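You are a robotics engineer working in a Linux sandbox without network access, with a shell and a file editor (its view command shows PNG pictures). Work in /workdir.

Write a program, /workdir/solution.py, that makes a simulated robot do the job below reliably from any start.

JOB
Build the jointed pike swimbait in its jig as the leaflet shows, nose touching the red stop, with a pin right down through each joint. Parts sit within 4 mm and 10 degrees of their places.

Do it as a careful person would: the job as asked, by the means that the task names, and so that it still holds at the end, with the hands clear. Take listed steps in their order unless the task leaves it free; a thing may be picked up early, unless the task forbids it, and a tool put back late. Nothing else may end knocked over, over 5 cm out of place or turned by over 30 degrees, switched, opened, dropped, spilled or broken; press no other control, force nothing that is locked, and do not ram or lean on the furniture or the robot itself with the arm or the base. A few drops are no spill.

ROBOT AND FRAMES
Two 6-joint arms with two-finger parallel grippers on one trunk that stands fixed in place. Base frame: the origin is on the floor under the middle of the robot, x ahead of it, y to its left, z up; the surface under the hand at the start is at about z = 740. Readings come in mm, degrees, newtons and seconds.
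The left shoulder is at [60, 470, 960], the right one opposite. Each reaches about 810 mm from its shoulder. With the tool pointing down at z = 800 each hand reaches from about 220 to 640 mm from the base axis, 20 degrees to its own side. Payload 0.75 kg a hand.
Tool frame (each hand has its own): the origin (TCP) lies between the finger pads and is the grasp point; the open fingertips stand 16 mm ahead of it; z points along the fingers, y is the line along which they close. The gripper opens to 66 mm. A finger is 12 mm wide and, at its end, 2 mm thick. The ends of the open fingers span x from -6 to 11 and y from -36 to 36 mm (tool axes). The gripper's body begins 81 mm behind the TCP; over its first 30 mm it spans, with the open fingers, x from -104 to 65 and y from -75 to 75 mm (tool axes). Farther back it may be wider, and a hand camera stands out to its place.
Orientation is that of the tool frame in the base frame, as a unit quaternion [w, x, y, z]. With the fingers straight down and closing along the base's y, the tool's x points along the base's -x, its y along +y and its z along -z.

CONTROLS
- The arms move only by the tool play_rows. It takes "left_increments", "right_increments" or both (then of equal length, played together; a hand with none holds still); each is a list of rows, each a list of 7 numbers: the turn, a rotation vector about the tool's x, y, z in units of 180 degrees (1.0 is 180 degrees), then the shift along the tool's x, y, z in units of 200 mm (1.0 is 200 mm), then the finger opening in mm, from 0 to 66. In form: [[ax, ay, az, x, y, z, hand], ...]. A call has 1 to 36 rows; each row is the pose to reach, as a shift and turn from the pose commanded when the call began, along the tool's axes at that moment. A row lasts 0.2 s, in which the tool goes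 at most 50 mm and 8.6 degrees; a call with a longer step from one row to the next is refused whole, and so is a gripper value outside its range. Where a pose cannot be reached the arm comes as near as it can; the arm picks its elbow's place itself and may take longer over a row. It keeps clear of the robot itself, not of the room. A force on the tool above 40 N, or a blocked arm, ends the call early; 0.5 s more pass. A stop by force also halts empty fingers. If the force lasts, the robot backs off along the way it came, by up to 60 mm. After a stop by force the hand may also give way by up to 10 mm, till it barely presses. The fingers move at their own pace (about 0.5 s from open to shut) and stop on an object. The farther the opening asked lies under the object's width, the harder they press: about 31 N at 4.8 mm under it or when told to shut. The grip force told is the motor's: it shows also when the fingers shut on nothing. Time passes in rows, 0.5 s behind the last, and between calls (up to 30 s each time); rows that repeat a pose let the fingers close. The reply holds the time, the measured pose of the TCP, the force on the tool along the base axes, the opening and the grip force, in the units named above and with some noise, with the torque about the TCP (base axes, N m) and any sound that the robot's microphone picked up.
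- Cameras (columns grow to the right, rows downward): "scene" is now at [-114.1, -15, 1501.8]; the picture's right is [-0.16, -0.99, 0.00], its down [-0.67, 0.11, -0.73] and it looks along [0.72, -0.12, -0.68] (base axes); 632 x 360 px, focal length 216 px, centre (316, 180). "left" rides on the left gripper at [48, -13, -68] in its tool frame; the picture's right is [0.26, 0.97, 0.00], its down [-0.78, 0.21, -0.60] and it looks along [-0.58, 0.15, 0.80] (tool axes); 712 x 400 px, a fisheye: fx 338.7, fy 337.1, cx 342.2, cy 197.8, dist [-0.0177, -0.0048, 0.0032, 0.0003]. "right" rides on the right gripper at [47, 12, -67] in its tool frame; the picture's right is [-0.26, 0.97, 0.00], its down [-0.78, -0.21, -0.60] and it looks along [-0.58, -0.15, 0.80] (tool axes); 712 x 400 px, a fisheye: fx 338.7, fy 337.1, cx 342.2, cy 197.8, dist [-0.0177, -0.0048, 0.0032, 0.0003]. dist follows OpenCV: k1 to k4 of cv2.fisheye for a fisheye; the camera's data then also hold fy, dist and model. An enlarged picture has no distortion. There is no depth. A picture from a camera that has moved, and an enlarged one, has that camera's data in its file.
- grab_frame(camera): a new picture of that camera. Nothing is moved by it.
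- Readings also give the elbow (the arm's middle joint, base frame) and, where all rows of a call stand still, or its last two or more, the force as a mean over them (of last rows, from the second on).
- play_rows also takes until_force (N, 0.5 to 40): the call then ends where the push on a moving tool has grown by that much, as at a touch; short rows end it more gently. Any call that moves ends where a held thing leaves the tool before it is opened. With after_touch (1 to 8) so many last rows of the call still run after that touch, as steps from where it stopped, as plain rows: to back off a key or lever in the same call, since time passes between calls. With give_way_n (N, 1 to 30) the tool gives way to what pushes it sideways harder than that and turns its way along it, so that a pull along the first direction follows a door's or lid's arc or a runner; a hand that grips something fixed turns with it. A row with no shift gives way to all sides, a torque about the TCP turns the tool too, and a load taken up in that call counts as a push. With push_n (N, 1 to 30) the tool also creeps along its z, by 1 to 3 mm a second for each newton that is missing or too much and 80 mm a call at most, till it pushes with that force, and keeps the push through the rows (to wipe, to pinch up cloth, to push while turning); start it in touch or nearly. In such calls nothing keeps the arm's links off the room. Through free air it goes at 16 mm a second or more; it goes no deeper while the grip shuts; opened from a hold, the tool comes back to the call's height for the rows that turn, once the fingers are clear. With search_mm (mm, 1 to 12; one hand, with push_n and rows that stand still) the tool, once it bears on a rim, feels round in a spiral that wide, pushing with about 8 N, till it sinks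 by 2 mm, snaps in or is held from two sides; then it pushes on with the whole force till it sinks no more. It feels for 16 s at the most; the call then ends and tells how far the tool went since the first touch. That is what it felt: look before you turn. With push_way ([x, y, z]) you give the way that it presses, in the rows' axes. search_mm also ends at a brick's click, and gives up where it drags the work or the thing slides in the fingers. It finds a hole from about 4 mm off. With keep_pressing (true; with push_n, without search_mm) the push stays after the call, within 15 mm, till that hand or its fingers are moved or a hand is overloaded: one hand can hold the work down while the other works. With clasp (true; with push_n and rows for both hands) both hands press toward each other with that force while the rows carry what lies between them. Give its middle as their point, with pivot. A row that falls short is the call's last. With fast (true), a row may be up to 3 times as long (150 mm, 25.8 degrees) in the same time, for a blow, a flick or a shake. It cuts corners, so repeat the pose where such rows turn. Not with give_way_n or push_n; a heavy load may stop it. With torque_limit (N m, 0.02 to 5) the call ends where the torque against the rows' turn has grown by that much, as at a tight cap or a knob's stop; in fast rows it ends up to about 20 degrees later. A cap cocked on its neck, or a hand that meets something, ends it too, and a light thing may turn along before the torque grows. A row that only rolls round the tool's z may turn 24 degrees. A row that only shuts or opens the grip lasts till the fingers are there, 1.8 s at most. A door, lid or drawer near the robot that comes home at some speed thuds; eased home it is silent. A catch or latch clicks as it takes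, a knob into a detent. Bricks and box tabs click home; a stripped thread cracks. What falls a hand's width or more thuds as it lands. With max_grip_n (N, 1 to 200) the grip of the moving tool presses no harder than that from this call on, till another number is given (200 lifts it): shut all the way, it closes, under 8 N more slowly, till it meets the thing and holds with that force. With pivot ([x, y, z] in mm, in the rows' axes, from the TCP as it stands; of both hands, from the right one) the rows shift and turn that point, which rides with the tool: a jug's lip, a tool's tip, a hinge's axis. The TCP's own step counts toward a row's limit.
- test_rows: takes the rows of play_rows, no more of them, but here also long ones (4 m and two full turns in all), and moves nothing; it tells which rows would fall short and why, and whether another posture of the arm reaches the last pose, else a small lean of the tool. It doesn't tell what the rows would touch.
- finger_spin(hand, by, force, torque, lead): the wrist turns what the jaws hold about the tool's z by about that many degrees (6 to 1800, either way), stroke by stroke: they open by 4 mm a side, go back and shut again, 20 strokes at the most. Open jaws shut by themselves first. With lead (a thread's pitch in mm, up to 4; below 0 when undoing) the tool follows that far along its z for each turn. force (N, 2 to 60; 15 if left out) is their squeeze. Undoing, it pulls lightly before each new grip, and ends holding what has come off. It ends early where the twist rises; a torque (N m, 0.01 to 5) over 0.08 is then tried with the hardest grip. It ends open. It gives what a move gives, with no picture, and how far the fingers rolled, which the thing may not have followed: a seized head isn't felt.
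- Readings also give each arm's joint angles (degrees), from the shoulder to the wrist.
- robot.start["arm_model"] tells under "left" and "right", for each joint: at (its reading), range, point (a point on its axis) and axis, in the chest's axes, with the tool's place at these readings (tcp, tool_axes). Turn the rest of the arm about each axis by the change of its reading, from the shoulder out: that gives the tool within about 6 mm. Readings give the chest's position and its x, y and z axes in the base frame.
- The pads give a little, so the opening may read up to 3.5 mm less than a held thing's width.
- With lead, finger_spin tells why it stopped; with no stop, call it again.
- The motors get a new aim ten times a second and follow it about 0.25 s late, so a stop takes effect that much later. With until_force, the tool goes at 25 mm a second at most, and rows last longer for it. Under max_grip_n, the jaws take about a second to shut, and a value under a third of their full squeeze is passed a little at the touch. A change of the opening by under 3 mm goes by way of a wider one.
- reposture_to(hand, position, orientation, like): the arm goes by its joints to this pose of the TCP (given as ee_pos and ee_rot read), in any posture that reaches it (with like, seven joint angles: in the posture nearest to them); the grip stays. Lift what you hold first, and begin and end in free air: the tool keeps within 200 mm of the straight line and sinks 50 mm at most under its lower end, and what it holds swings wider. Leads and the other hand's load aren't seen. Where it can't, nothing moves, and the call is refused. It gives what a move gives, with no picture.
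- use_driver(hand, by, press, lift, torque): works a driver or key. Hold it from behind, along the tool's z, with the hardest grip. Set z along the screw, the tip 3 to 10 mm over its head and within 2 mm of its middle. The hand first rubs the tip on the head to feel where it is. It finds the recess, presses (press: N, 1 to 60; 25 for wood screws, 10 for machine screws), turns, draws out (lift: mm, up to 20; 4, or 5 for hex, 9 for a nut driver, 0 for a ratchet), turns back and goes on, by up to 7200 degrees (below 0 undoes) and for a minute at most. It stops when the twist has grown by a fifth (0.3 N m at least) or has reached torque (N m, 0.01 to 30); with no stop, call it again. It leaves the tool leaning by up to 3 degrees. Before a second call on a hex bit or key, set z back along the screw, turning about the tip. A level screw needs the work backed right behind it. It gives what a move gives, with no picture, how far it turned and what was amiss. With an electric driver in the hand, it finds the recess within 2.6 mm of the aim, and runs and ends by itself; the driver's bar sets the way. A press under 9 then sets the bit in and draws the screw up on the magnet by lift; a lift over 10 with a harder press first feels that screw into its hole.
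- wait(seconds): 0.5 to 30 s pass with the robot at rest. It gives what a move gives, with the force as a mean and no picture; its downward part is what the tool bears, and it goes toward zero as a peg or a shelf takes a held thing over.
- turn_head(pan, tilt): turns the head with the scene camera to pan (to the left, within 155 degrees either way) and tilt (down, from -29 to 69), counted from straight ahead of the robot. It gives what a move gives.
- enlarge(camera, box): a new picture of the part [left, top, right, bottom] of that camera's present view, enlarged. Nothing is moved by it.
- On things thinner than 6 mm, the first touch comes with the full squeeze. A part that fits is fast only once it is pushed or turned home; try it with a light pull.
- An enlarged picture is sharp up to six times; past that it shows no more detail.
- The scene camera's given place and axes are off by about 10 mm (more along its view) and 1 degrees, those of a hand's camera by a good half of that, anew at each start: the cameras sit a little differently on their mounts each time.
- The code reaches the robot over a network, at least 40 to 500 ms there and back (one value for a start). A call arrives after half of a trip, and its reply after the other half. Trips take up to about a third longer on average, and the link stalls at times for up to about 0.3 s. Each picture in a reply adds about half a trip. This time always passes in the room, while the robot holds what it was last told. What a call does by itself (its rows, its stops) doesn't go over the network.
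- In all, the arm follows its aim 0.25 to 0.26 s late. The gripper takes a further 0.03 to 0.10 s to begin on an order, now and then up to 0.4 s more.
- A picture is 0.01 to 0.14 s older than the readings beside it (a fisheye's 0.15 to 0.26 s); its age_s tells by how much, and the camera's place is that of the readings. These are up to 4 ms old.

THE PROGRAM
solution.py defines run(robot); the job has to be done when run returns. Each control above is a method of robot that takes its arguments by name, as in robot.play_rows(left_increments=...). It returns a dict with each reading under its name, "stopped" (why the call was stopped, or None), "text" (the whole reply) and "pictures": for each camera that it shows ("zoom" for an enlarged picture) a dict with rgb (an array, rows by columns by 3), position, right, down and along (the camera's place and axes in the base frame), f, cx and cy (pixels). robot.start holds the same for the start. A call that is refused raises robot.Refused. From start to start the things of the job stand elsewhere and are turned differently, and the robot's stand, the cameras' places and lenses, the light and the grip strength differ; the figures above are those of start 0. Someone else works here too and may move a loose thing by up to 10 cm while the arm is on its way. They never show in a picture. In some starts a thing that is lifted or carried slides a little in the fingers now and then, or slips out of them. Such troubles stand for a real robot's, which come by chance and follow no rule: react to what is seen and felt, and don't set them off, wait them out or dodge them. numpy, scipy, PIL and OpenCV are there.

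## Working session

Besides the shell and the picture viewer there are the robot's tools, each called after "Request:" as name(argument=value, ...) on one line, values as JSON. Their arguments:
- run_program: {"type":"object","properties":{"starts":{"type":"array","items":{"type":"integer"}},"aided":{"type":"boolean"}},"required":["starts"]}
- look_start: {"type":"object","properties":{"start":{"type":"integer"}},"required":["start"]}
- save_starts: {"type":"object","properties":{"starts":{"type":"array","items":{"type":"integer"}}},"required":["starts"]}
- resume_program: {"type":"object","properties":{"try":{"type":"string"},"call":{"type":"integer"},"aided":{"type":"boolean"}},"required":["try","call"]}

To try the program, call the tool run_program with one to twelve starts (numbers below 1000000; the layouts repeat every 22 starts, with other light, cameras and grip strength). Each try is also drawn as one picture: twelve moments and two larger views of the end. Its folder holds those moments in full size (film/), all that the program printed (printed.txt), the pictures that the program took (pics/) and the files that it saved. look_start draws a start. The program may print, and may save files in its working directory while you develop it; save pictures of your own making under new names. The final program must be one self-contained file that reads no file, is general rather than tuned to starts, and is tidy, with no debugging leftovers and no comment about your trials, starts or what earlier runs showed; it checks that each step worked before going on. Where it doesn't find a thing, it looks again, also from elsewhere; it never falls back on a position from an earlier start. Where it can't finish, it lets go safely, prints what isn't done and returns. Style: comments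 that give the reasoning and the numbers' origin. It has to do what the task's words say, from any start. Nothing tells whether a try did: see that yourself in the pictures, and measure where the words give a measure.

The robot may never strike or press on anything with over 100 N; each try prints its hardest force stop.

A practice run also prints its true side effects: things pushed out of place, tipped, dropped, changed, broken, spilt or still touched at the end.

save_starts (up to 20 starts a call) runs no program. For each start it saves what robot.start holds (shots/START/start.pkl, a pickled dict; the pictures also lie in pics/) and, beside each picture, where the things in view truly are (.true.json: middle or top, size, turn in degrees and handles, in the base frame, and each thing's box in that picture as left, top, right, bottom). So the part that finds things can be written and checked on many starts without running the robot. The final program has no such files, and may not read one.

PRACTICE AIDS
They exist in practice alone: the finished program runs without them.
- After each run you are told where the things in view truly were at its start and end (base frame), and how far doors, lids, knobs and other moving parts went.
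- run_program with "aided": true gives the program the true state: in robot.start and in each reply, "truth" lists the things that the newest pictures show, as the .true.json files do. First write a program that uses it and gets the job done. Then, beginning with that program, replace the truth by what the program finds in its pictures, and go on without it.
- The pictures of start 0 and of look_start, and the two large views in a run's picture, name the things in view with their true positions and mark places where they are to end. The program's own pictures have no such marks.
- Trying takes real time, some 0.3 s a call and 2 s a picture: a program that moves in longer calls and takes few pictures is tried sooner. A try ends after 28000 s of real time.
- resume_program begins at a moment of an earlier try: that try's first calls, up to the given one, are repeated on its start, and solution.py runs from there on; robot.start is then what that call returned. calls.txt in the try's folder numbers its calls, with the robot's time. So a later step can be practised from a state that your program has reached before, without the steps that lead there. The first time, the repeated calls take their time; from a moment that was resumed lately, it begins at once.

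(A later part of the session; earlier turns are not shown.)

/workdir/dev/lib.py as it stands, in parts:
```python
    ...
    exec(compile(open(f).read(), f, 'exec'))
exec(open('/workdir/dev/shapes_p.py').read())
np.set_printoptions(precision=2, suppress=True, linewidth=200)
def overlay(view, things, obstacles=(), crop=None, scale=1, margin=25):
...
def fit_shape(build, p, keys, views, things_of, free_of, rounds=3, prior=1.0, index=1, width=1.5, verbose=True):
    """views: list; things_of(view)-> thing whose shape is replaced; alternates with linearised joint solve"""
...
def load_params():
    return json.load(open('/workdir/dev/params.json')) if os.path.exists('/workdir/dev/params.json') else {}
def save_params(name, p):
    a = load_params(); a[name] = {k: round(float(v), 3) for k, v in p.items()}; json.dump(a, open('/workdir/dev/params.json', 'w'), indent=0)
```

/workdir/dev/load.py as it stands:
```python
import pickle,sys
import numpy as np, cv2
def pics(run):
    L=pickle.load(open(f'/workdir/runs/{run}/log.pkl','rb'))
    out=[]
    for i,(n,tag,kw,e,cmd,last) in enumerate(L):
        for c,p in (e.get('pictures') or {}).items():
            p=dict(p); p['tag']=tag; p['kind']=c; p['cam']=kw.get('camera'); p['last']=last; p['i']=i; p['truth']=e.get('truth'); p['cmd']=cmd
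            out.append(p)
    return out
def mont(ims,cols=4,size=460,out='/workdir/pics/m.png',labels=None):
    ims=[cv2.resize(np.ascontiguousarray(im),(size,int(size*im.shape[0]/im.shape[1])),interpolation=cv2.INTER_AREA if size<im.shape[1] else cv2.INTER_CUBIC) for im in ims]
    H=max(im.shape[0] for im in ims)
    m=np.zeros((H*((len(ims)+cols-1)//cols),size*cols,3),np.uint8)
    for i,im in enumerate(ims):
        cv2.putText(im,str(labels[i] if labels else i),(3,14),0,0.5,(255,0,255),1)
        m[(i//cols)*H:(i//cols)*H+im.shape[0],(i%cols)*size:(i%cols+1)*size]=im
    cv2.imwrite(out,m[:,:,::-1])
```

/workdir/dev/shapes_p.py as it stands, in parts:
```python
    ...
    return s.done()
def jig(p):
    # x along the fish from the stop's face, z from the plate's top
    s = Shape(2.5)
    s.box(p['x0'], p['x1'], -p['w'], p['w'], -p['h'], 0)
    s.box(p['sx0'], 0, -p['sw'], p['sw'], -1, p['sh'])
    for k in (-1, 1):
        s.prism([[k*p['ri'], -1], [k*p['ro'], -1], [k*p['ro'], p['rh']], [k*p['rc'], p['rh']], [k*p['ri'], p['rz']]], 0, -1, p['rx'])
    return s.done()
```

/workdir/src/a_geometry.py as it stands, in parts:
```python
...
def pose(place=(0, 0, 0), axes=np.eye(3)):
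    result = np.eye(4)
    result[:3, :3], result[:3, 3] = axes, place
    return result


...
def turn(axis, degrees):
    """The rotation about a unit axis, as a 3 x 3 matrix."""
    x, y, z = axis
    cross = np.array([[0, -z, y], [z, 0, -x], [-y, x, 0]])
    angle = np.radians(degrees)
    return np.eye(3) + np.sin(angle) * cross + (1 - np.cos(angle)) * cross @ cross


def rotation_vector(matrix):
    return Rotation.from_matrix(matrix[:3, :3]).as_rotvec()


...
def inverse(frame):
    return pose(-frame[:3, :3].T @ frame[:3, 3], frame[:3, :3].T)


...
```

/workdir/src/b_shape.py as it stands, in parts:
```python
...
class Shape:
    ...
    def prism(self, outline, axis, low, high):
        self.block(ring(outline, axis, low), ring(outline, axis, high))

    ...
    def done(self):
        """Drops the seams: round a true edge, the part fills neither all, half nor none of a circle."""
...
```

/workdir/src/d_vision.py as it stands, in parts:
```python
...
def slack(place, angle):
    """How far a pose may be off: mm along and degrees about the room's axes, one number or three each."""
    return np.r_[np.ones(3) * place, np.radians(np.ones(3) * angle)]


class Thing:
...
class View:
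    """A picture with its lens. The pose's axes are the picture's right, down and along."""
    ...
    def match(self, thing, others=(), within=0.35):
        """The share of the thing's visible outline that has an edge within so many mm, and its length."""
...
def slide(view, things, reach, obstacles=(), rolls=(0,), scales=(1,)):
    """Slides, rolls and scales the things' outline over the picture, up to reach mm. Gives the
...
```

View /workdir/pics/m.png

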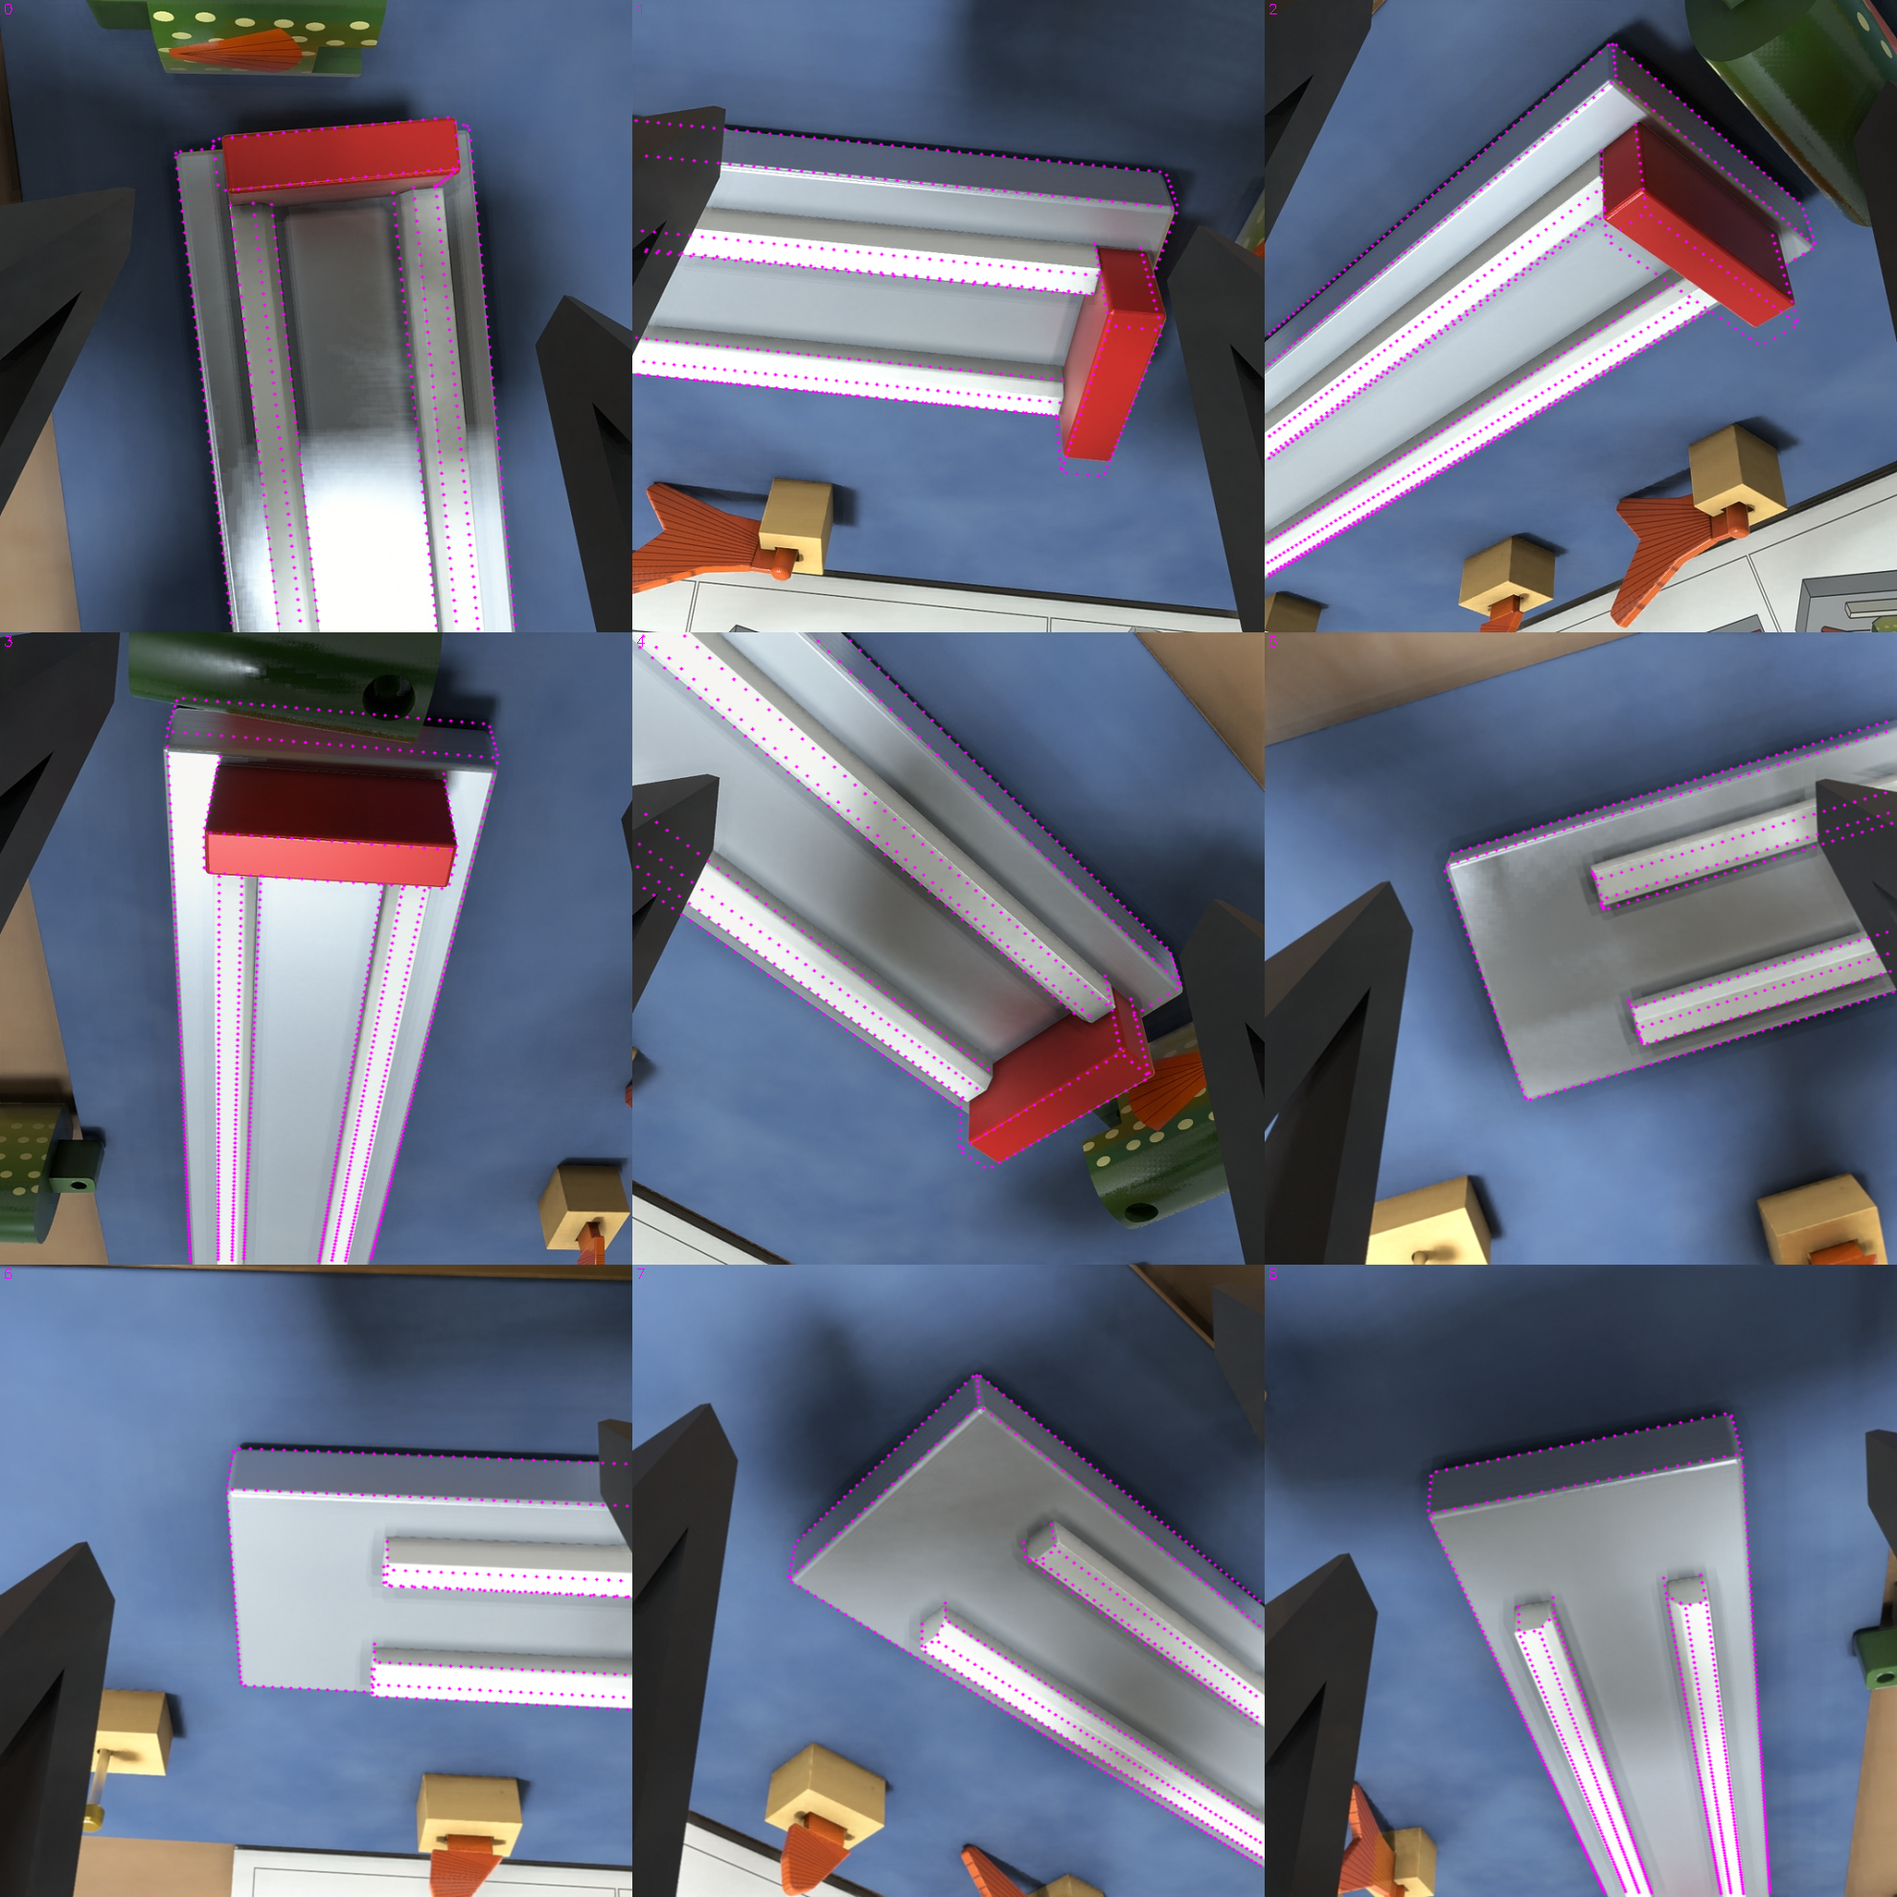

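```bash
cd /workdir && python3 - <<'E'
s=open('dev/shapes_p.py').read()
s=s[:s.index('def jig')]+'''def jig(p):
    # x along the fish from the stop's face, z from the plate's top
    s = Shape(2.5)
    s.box(p['x0'], p['x1'], -p['w'], p['w'], -p['h'], 0)
    s.box(p['sx0'], 0, -p['sw'], p['sw'], 0, p['sh'])
    for k in (-1, 1):
        s.prism([[k*p['ri'], 0], [k*p['ro'], 0], [k*p['ro'], p['rh']], [k*p['rc'], p['rh']], [k*p['ri'], p['rz']]], 0, 0, p['rx'])
    return s.done()
'''
open('dev/shapes_p.py','w').write(s)
E
cat > dev/f2.py <<'E'
exec(open('/workdir/dev/lib.py').read())
P = pics('005_start0')
p = dict(x0=-14,x1=271,w=35,h=15,sx0=-10,sw=23,sh=25,ri=14.5,ro=22.5,rh=8,rc=16.5,rz=6,rx=235)
p = dict(p, **load_params().get('jig', {}))
sh = jig(p)
R=turn(Z,-90); T = pose([485,189.5+p['x0'],751+p['h']], R)
V=[]
for i in [32,35,38,41,44,52,56,60,64,36,39,40,59,63]:
    v = View(P[i]); t = Thing(sh, T.copy())
    m, sc = slide(v,[t],25,rolls=(-6,-3,0,3,6),scales=(0.93,1,1.07))
    t.pose = m@t.pose
    fit([v],[t],{t:slack(15,4)},3)
    v.t=t; V.append(v); print(i, sc, v.match(t))
keys=[k for k in p if k not in ('w',)]
for index,rounds in ((2,5),(1,5),(0,3)):
    p = fit_shape(jig, p, keys, V[:9], lambda v:(v.t,[]), lambda v:{v.t:slack(10,4)}, rounds=rounds, index=index, prior=2, verbose=False)
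save_params('jig',p)
for v in V:
    v.t.shape=jig(p); fit([v],[v.t],{v.t:slack(15,4)},2)
    print(np.round(v.match(v.t),2), v.t.centre, np.degrees(rotation_vector(v.t.pose@inverse(T))))
mont([overlay(v,[v.t]) for v in V[:9]],3,640)
E
python3 dev/f2.py | tail -17
```

```text
{'x0': (-13.9, 0.29), 'x1': (270.81, 1.41), 'h': (15.77, 0.35), 'sx0': (-11.42, 0.24), 'sw': (23.81, 0.2), 'sh': (22.54, 0.33), 'ri': (15.94, 0.15), 'ro': (24.24, 0.1), 'rh': (9.06, 0.22), 'rc': (14.09, 0.09), 'rz': (6.17, 1.64), 'rx': (235.18, 1.41)}
{'x0': (-14.46, 0.15), 'x1': (270.65, 1.4), 'h': (14.99, 0.18), 'sx0': (-11.2, 0.12), 'sw': (23.87, 0.1), 'sh': (22.2, 0.17), 'ri': (15.58, 0.08), 'ro': (24.03, 0.05), 'rh': (9.22, 0.12), 'rc': (13.46, 0.05), 'rz': (6.17, 2.0), 'rx': (235.34, 1.4)}
{'x0': (-14.4, 0.08), 'x1': (270.62, 1.4), 'h': (15.2, 0.09), 'sx0': (-11.28, 0.06), 'sw': (23.89, 0.05), 'sh': (22.04, 0.09), 'ri': (15.22, 0.04), 'ro': (24.12, 0.02), 'rh': (9.03, 0.06), 'rc': (13.67, 0.03), 'rz': (6.2, 1.67), 'rx': (235.37, 1.4)}
[   0.75 1070.  ] [487.21  49.11 767.67] [ 3.53  0.92 -1.95]
[   0.67 1267.5 ] [483.91  53.79 762.64] [ 3.43  0.43 -3.65]
[   0.69 1972.5 ] [479.77  48.43 760.3 ] [ 2.75  0.98 -4.08]
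[   0.72 1852.5 ] [475.89  47.94 760.24] [ 2.6   0.35 -3.77]
[   0.61 1277.5 ] [483.37  58.12 764.95] [ 3.36  0.5  -3.45]
[  0.7 920. ] [493.31  56.4  754.88] [-0.12 -2.51  1.6 ]
[  0.58 720.  ] [493.65  63.7  766.34] [ 0.1  -2.42  3.04]
[   0.56 1350.  ] [482.28  65.63 760.42] [-0.3  -1.93  3.02]
[   0.65 1697.5 ] [474.41  63.62 759.02] [-1.02 -2.59  2.48]
[   0.38 2657.5 ] [493.08  55.44 771.43] [ 3.68 -0.41 -3.13]
[   0.5 2647.5] [489.63  51.05 766.55] [ 2.86 -0.08 -3.68]
[   0.54 2162.5 ] [475.85  48.08 760.68] [ 2.42  0.6  -3.78]
[   0.4 2777.5] [482.41  66.08 759.24] [-0.06 -3.52  3.12]
[   0.71 2237.5 ] [474.32  62.76 759.61] [-0.87 -3.52  2.5 ]
```

View /workdir/pics/m.png

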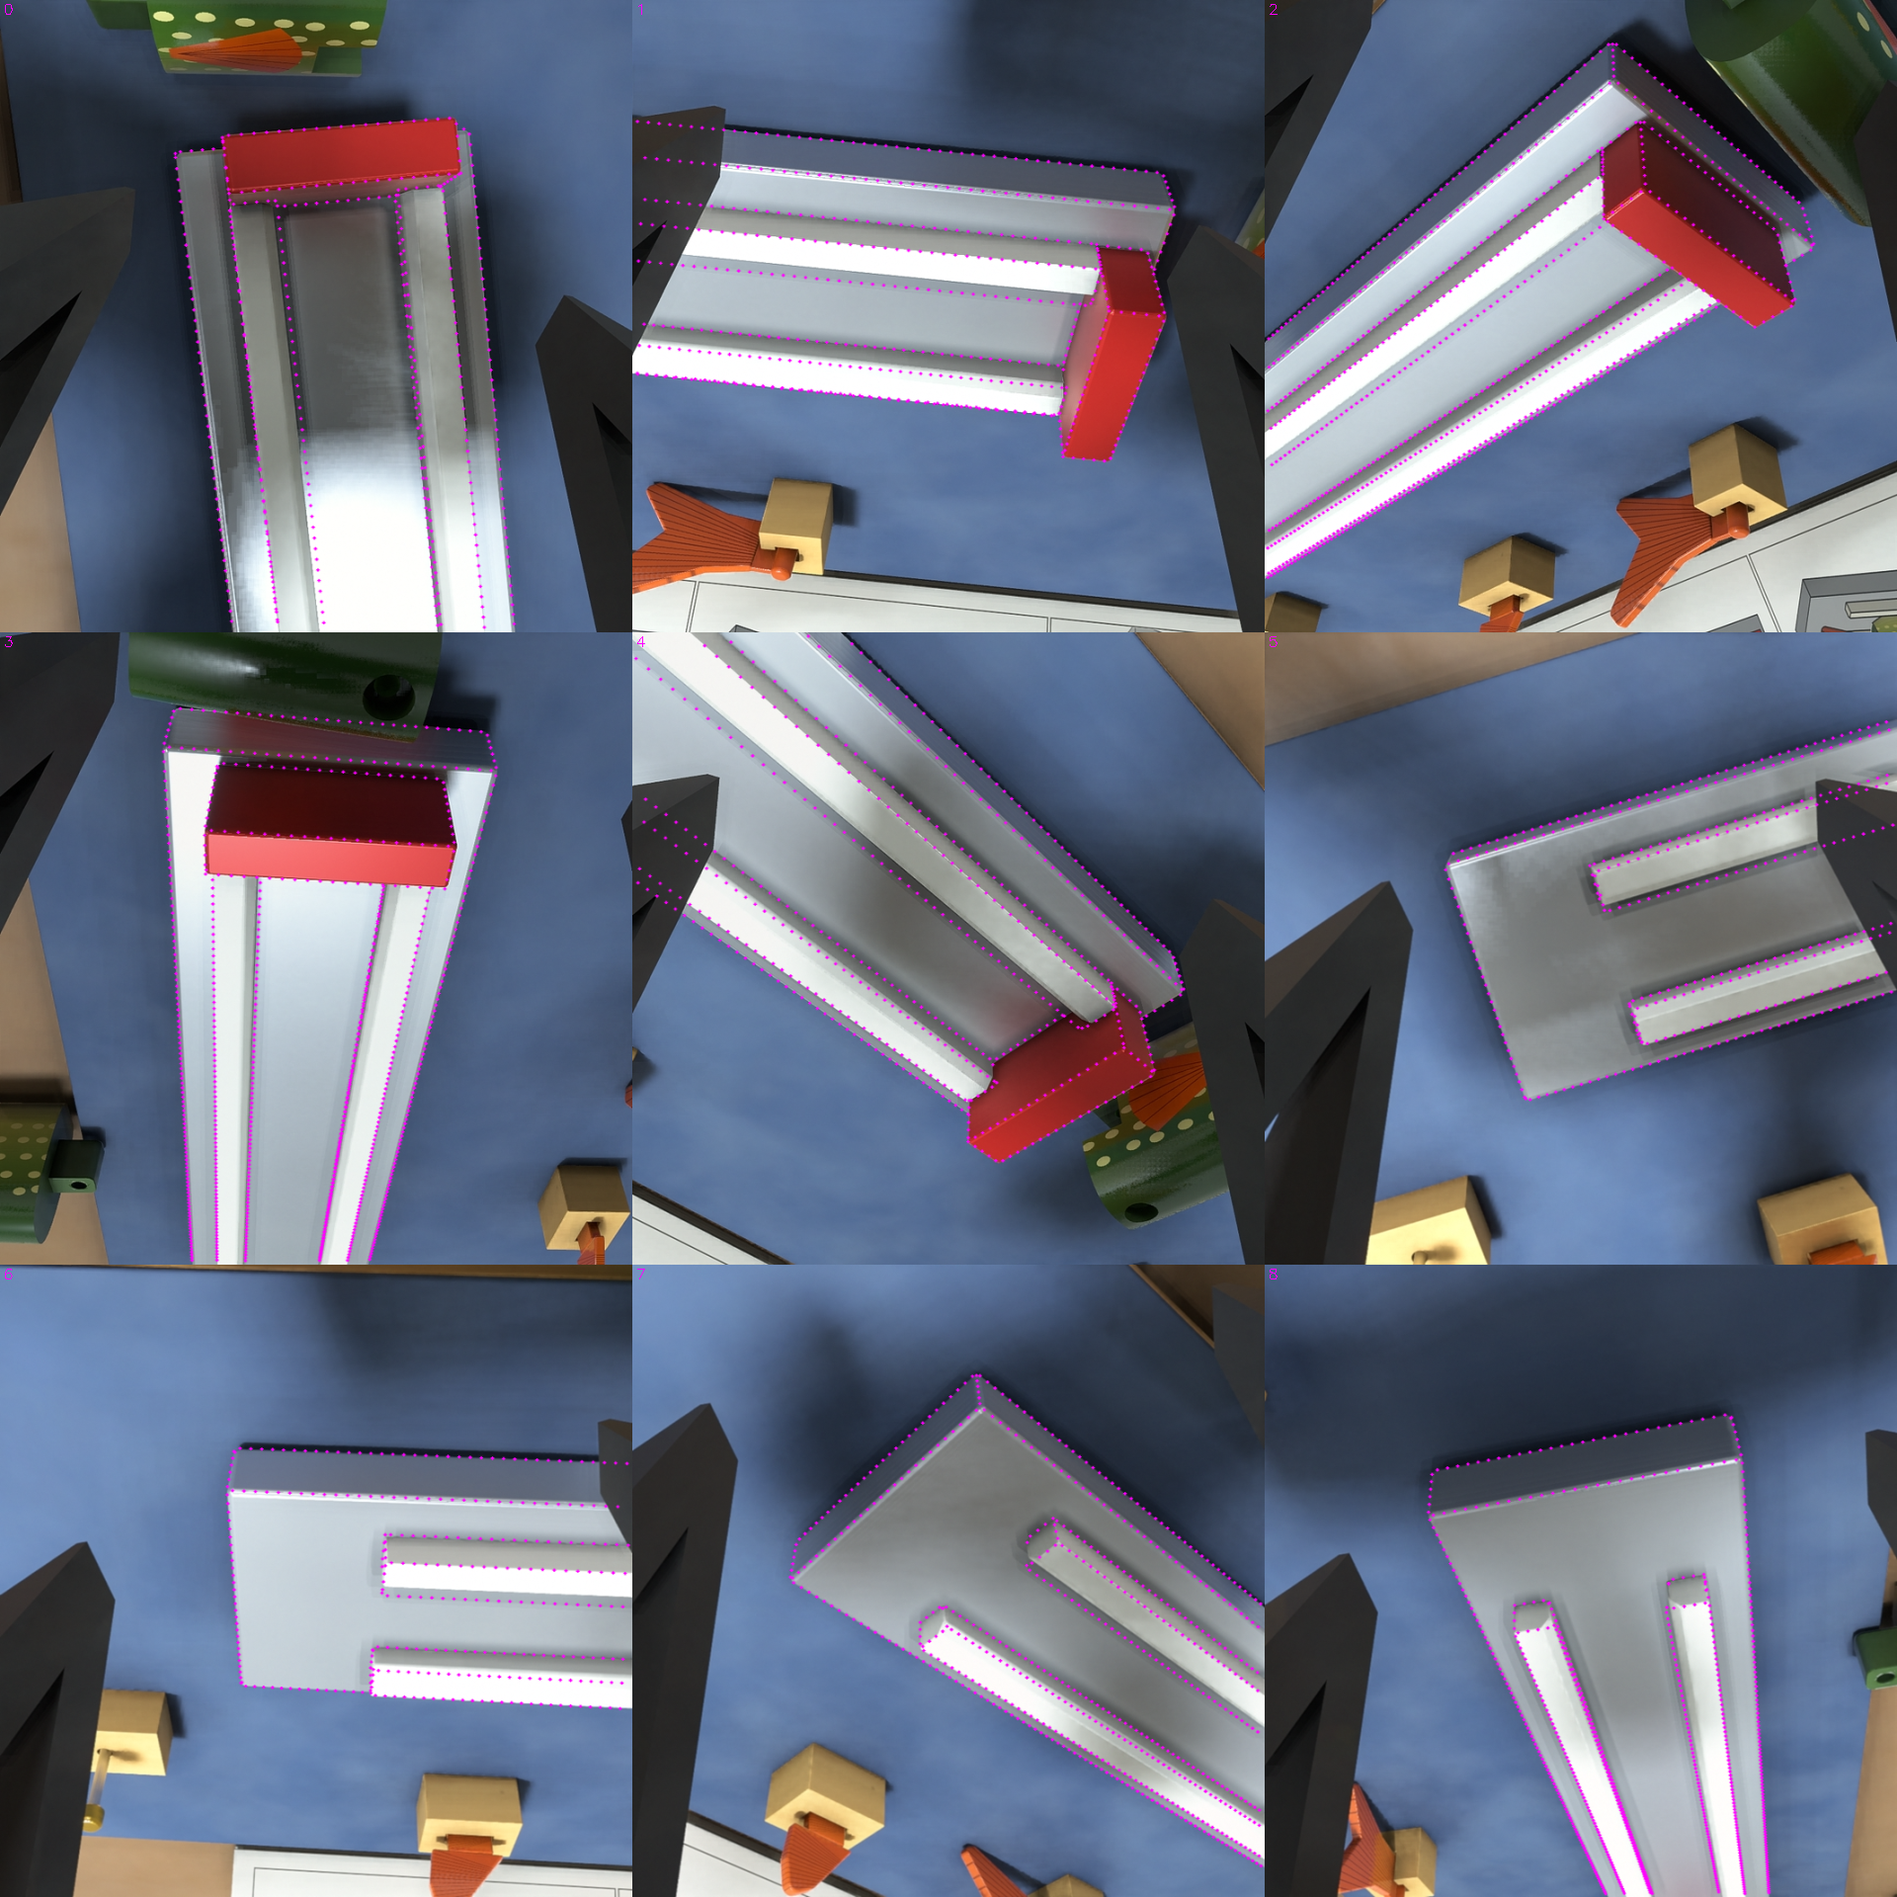

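```bash
cd /workdir && cat > /tmp/c.py <<'E'
import sys; sys.path.insert(0,'dev')
from load import *
P=pics('005_start0')
C=[(64,260,330,130),(60,440,260,130),(7,60,130,140),(7,600,160,112),(47,130,200,0),(48,300,200,0),(53,440,330,240),(57,350,360,220),(61,400,330,230),(54,420,350,110),(58,420,370,110),(46,470,500,130)]
ims=[]
for i,u,v,r in C:
    im=P[i]['rgb']
    if i==7: u,v,r=((150,230,120) if u==60 else (480,260,120))
    if i==64: u,v,r=(400,390,140)
    if i==60: u,v,r=(420,370,140)
    if r: im=im[max(0,v-r):v+r,max(0,u-r):u+r]
    ims.append(im)
mont(ims,4,480)
E
python3 /tmp/c.py
```

```text
(no output)
```

View /workdir/pics/m.png

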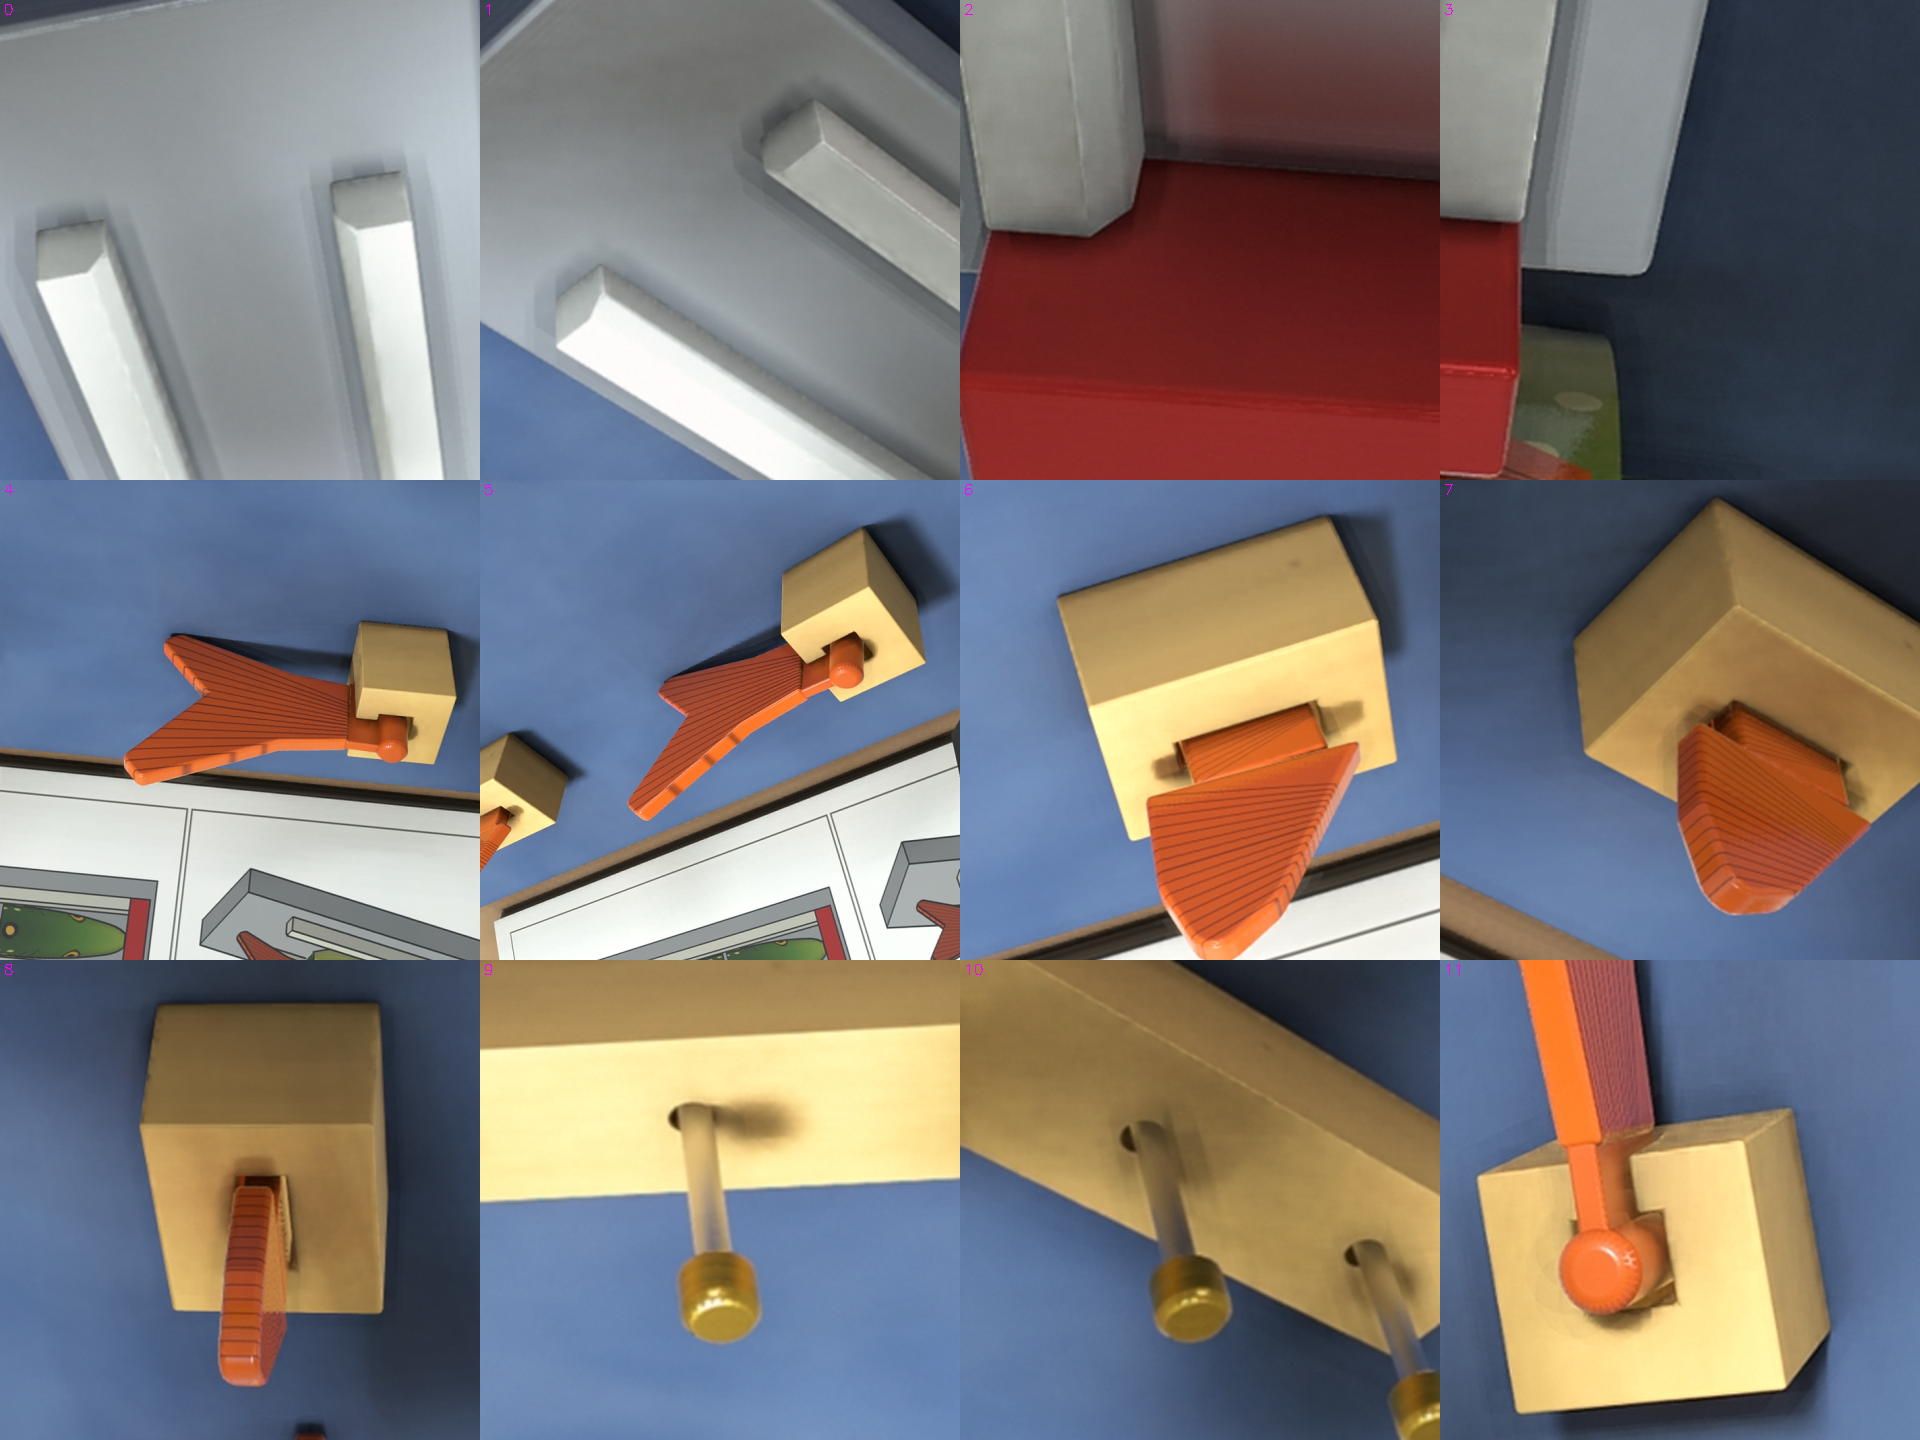

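```bash
cd /workdir && cat > /tmp/c.py <<'E'
import sys; sys.path.insert(0,'dev')
from load import *
P=pics('006_start0')
ims=[]
g=lambda im:(255*(im/255.)**0.5).astype(np.uint8)
for i in (0,2,1): ims.append(g(P[i]['rgb'][290:560,230:500]))
for i in (4,5,6): ims.append(g(P[i]['rgb']))
mont(ims,3,640)
for p in P: print(p['cam'],p['f'],p['cx'],p['cy'],p['last']['left_width'],p['last']['right_width'])
E
python3 /tmp/c.py
```

```text
right 486.6 295.4 310.8 66.2 66.2
right 474.3 296.0 318.6 66.2 66.2
right 484.2 316.3 317.5 66.2 66.2
right 483.2 313.9 317.5 66.2 66.2
right 681.9 356.3 377.5 66.2 66.2
right 681.9 356.3 377.5 66.2 30.0
right 681.9 356.3 377.5 66.2 7.8
right 681.9 356.3 377.5 66.2 0.0
```

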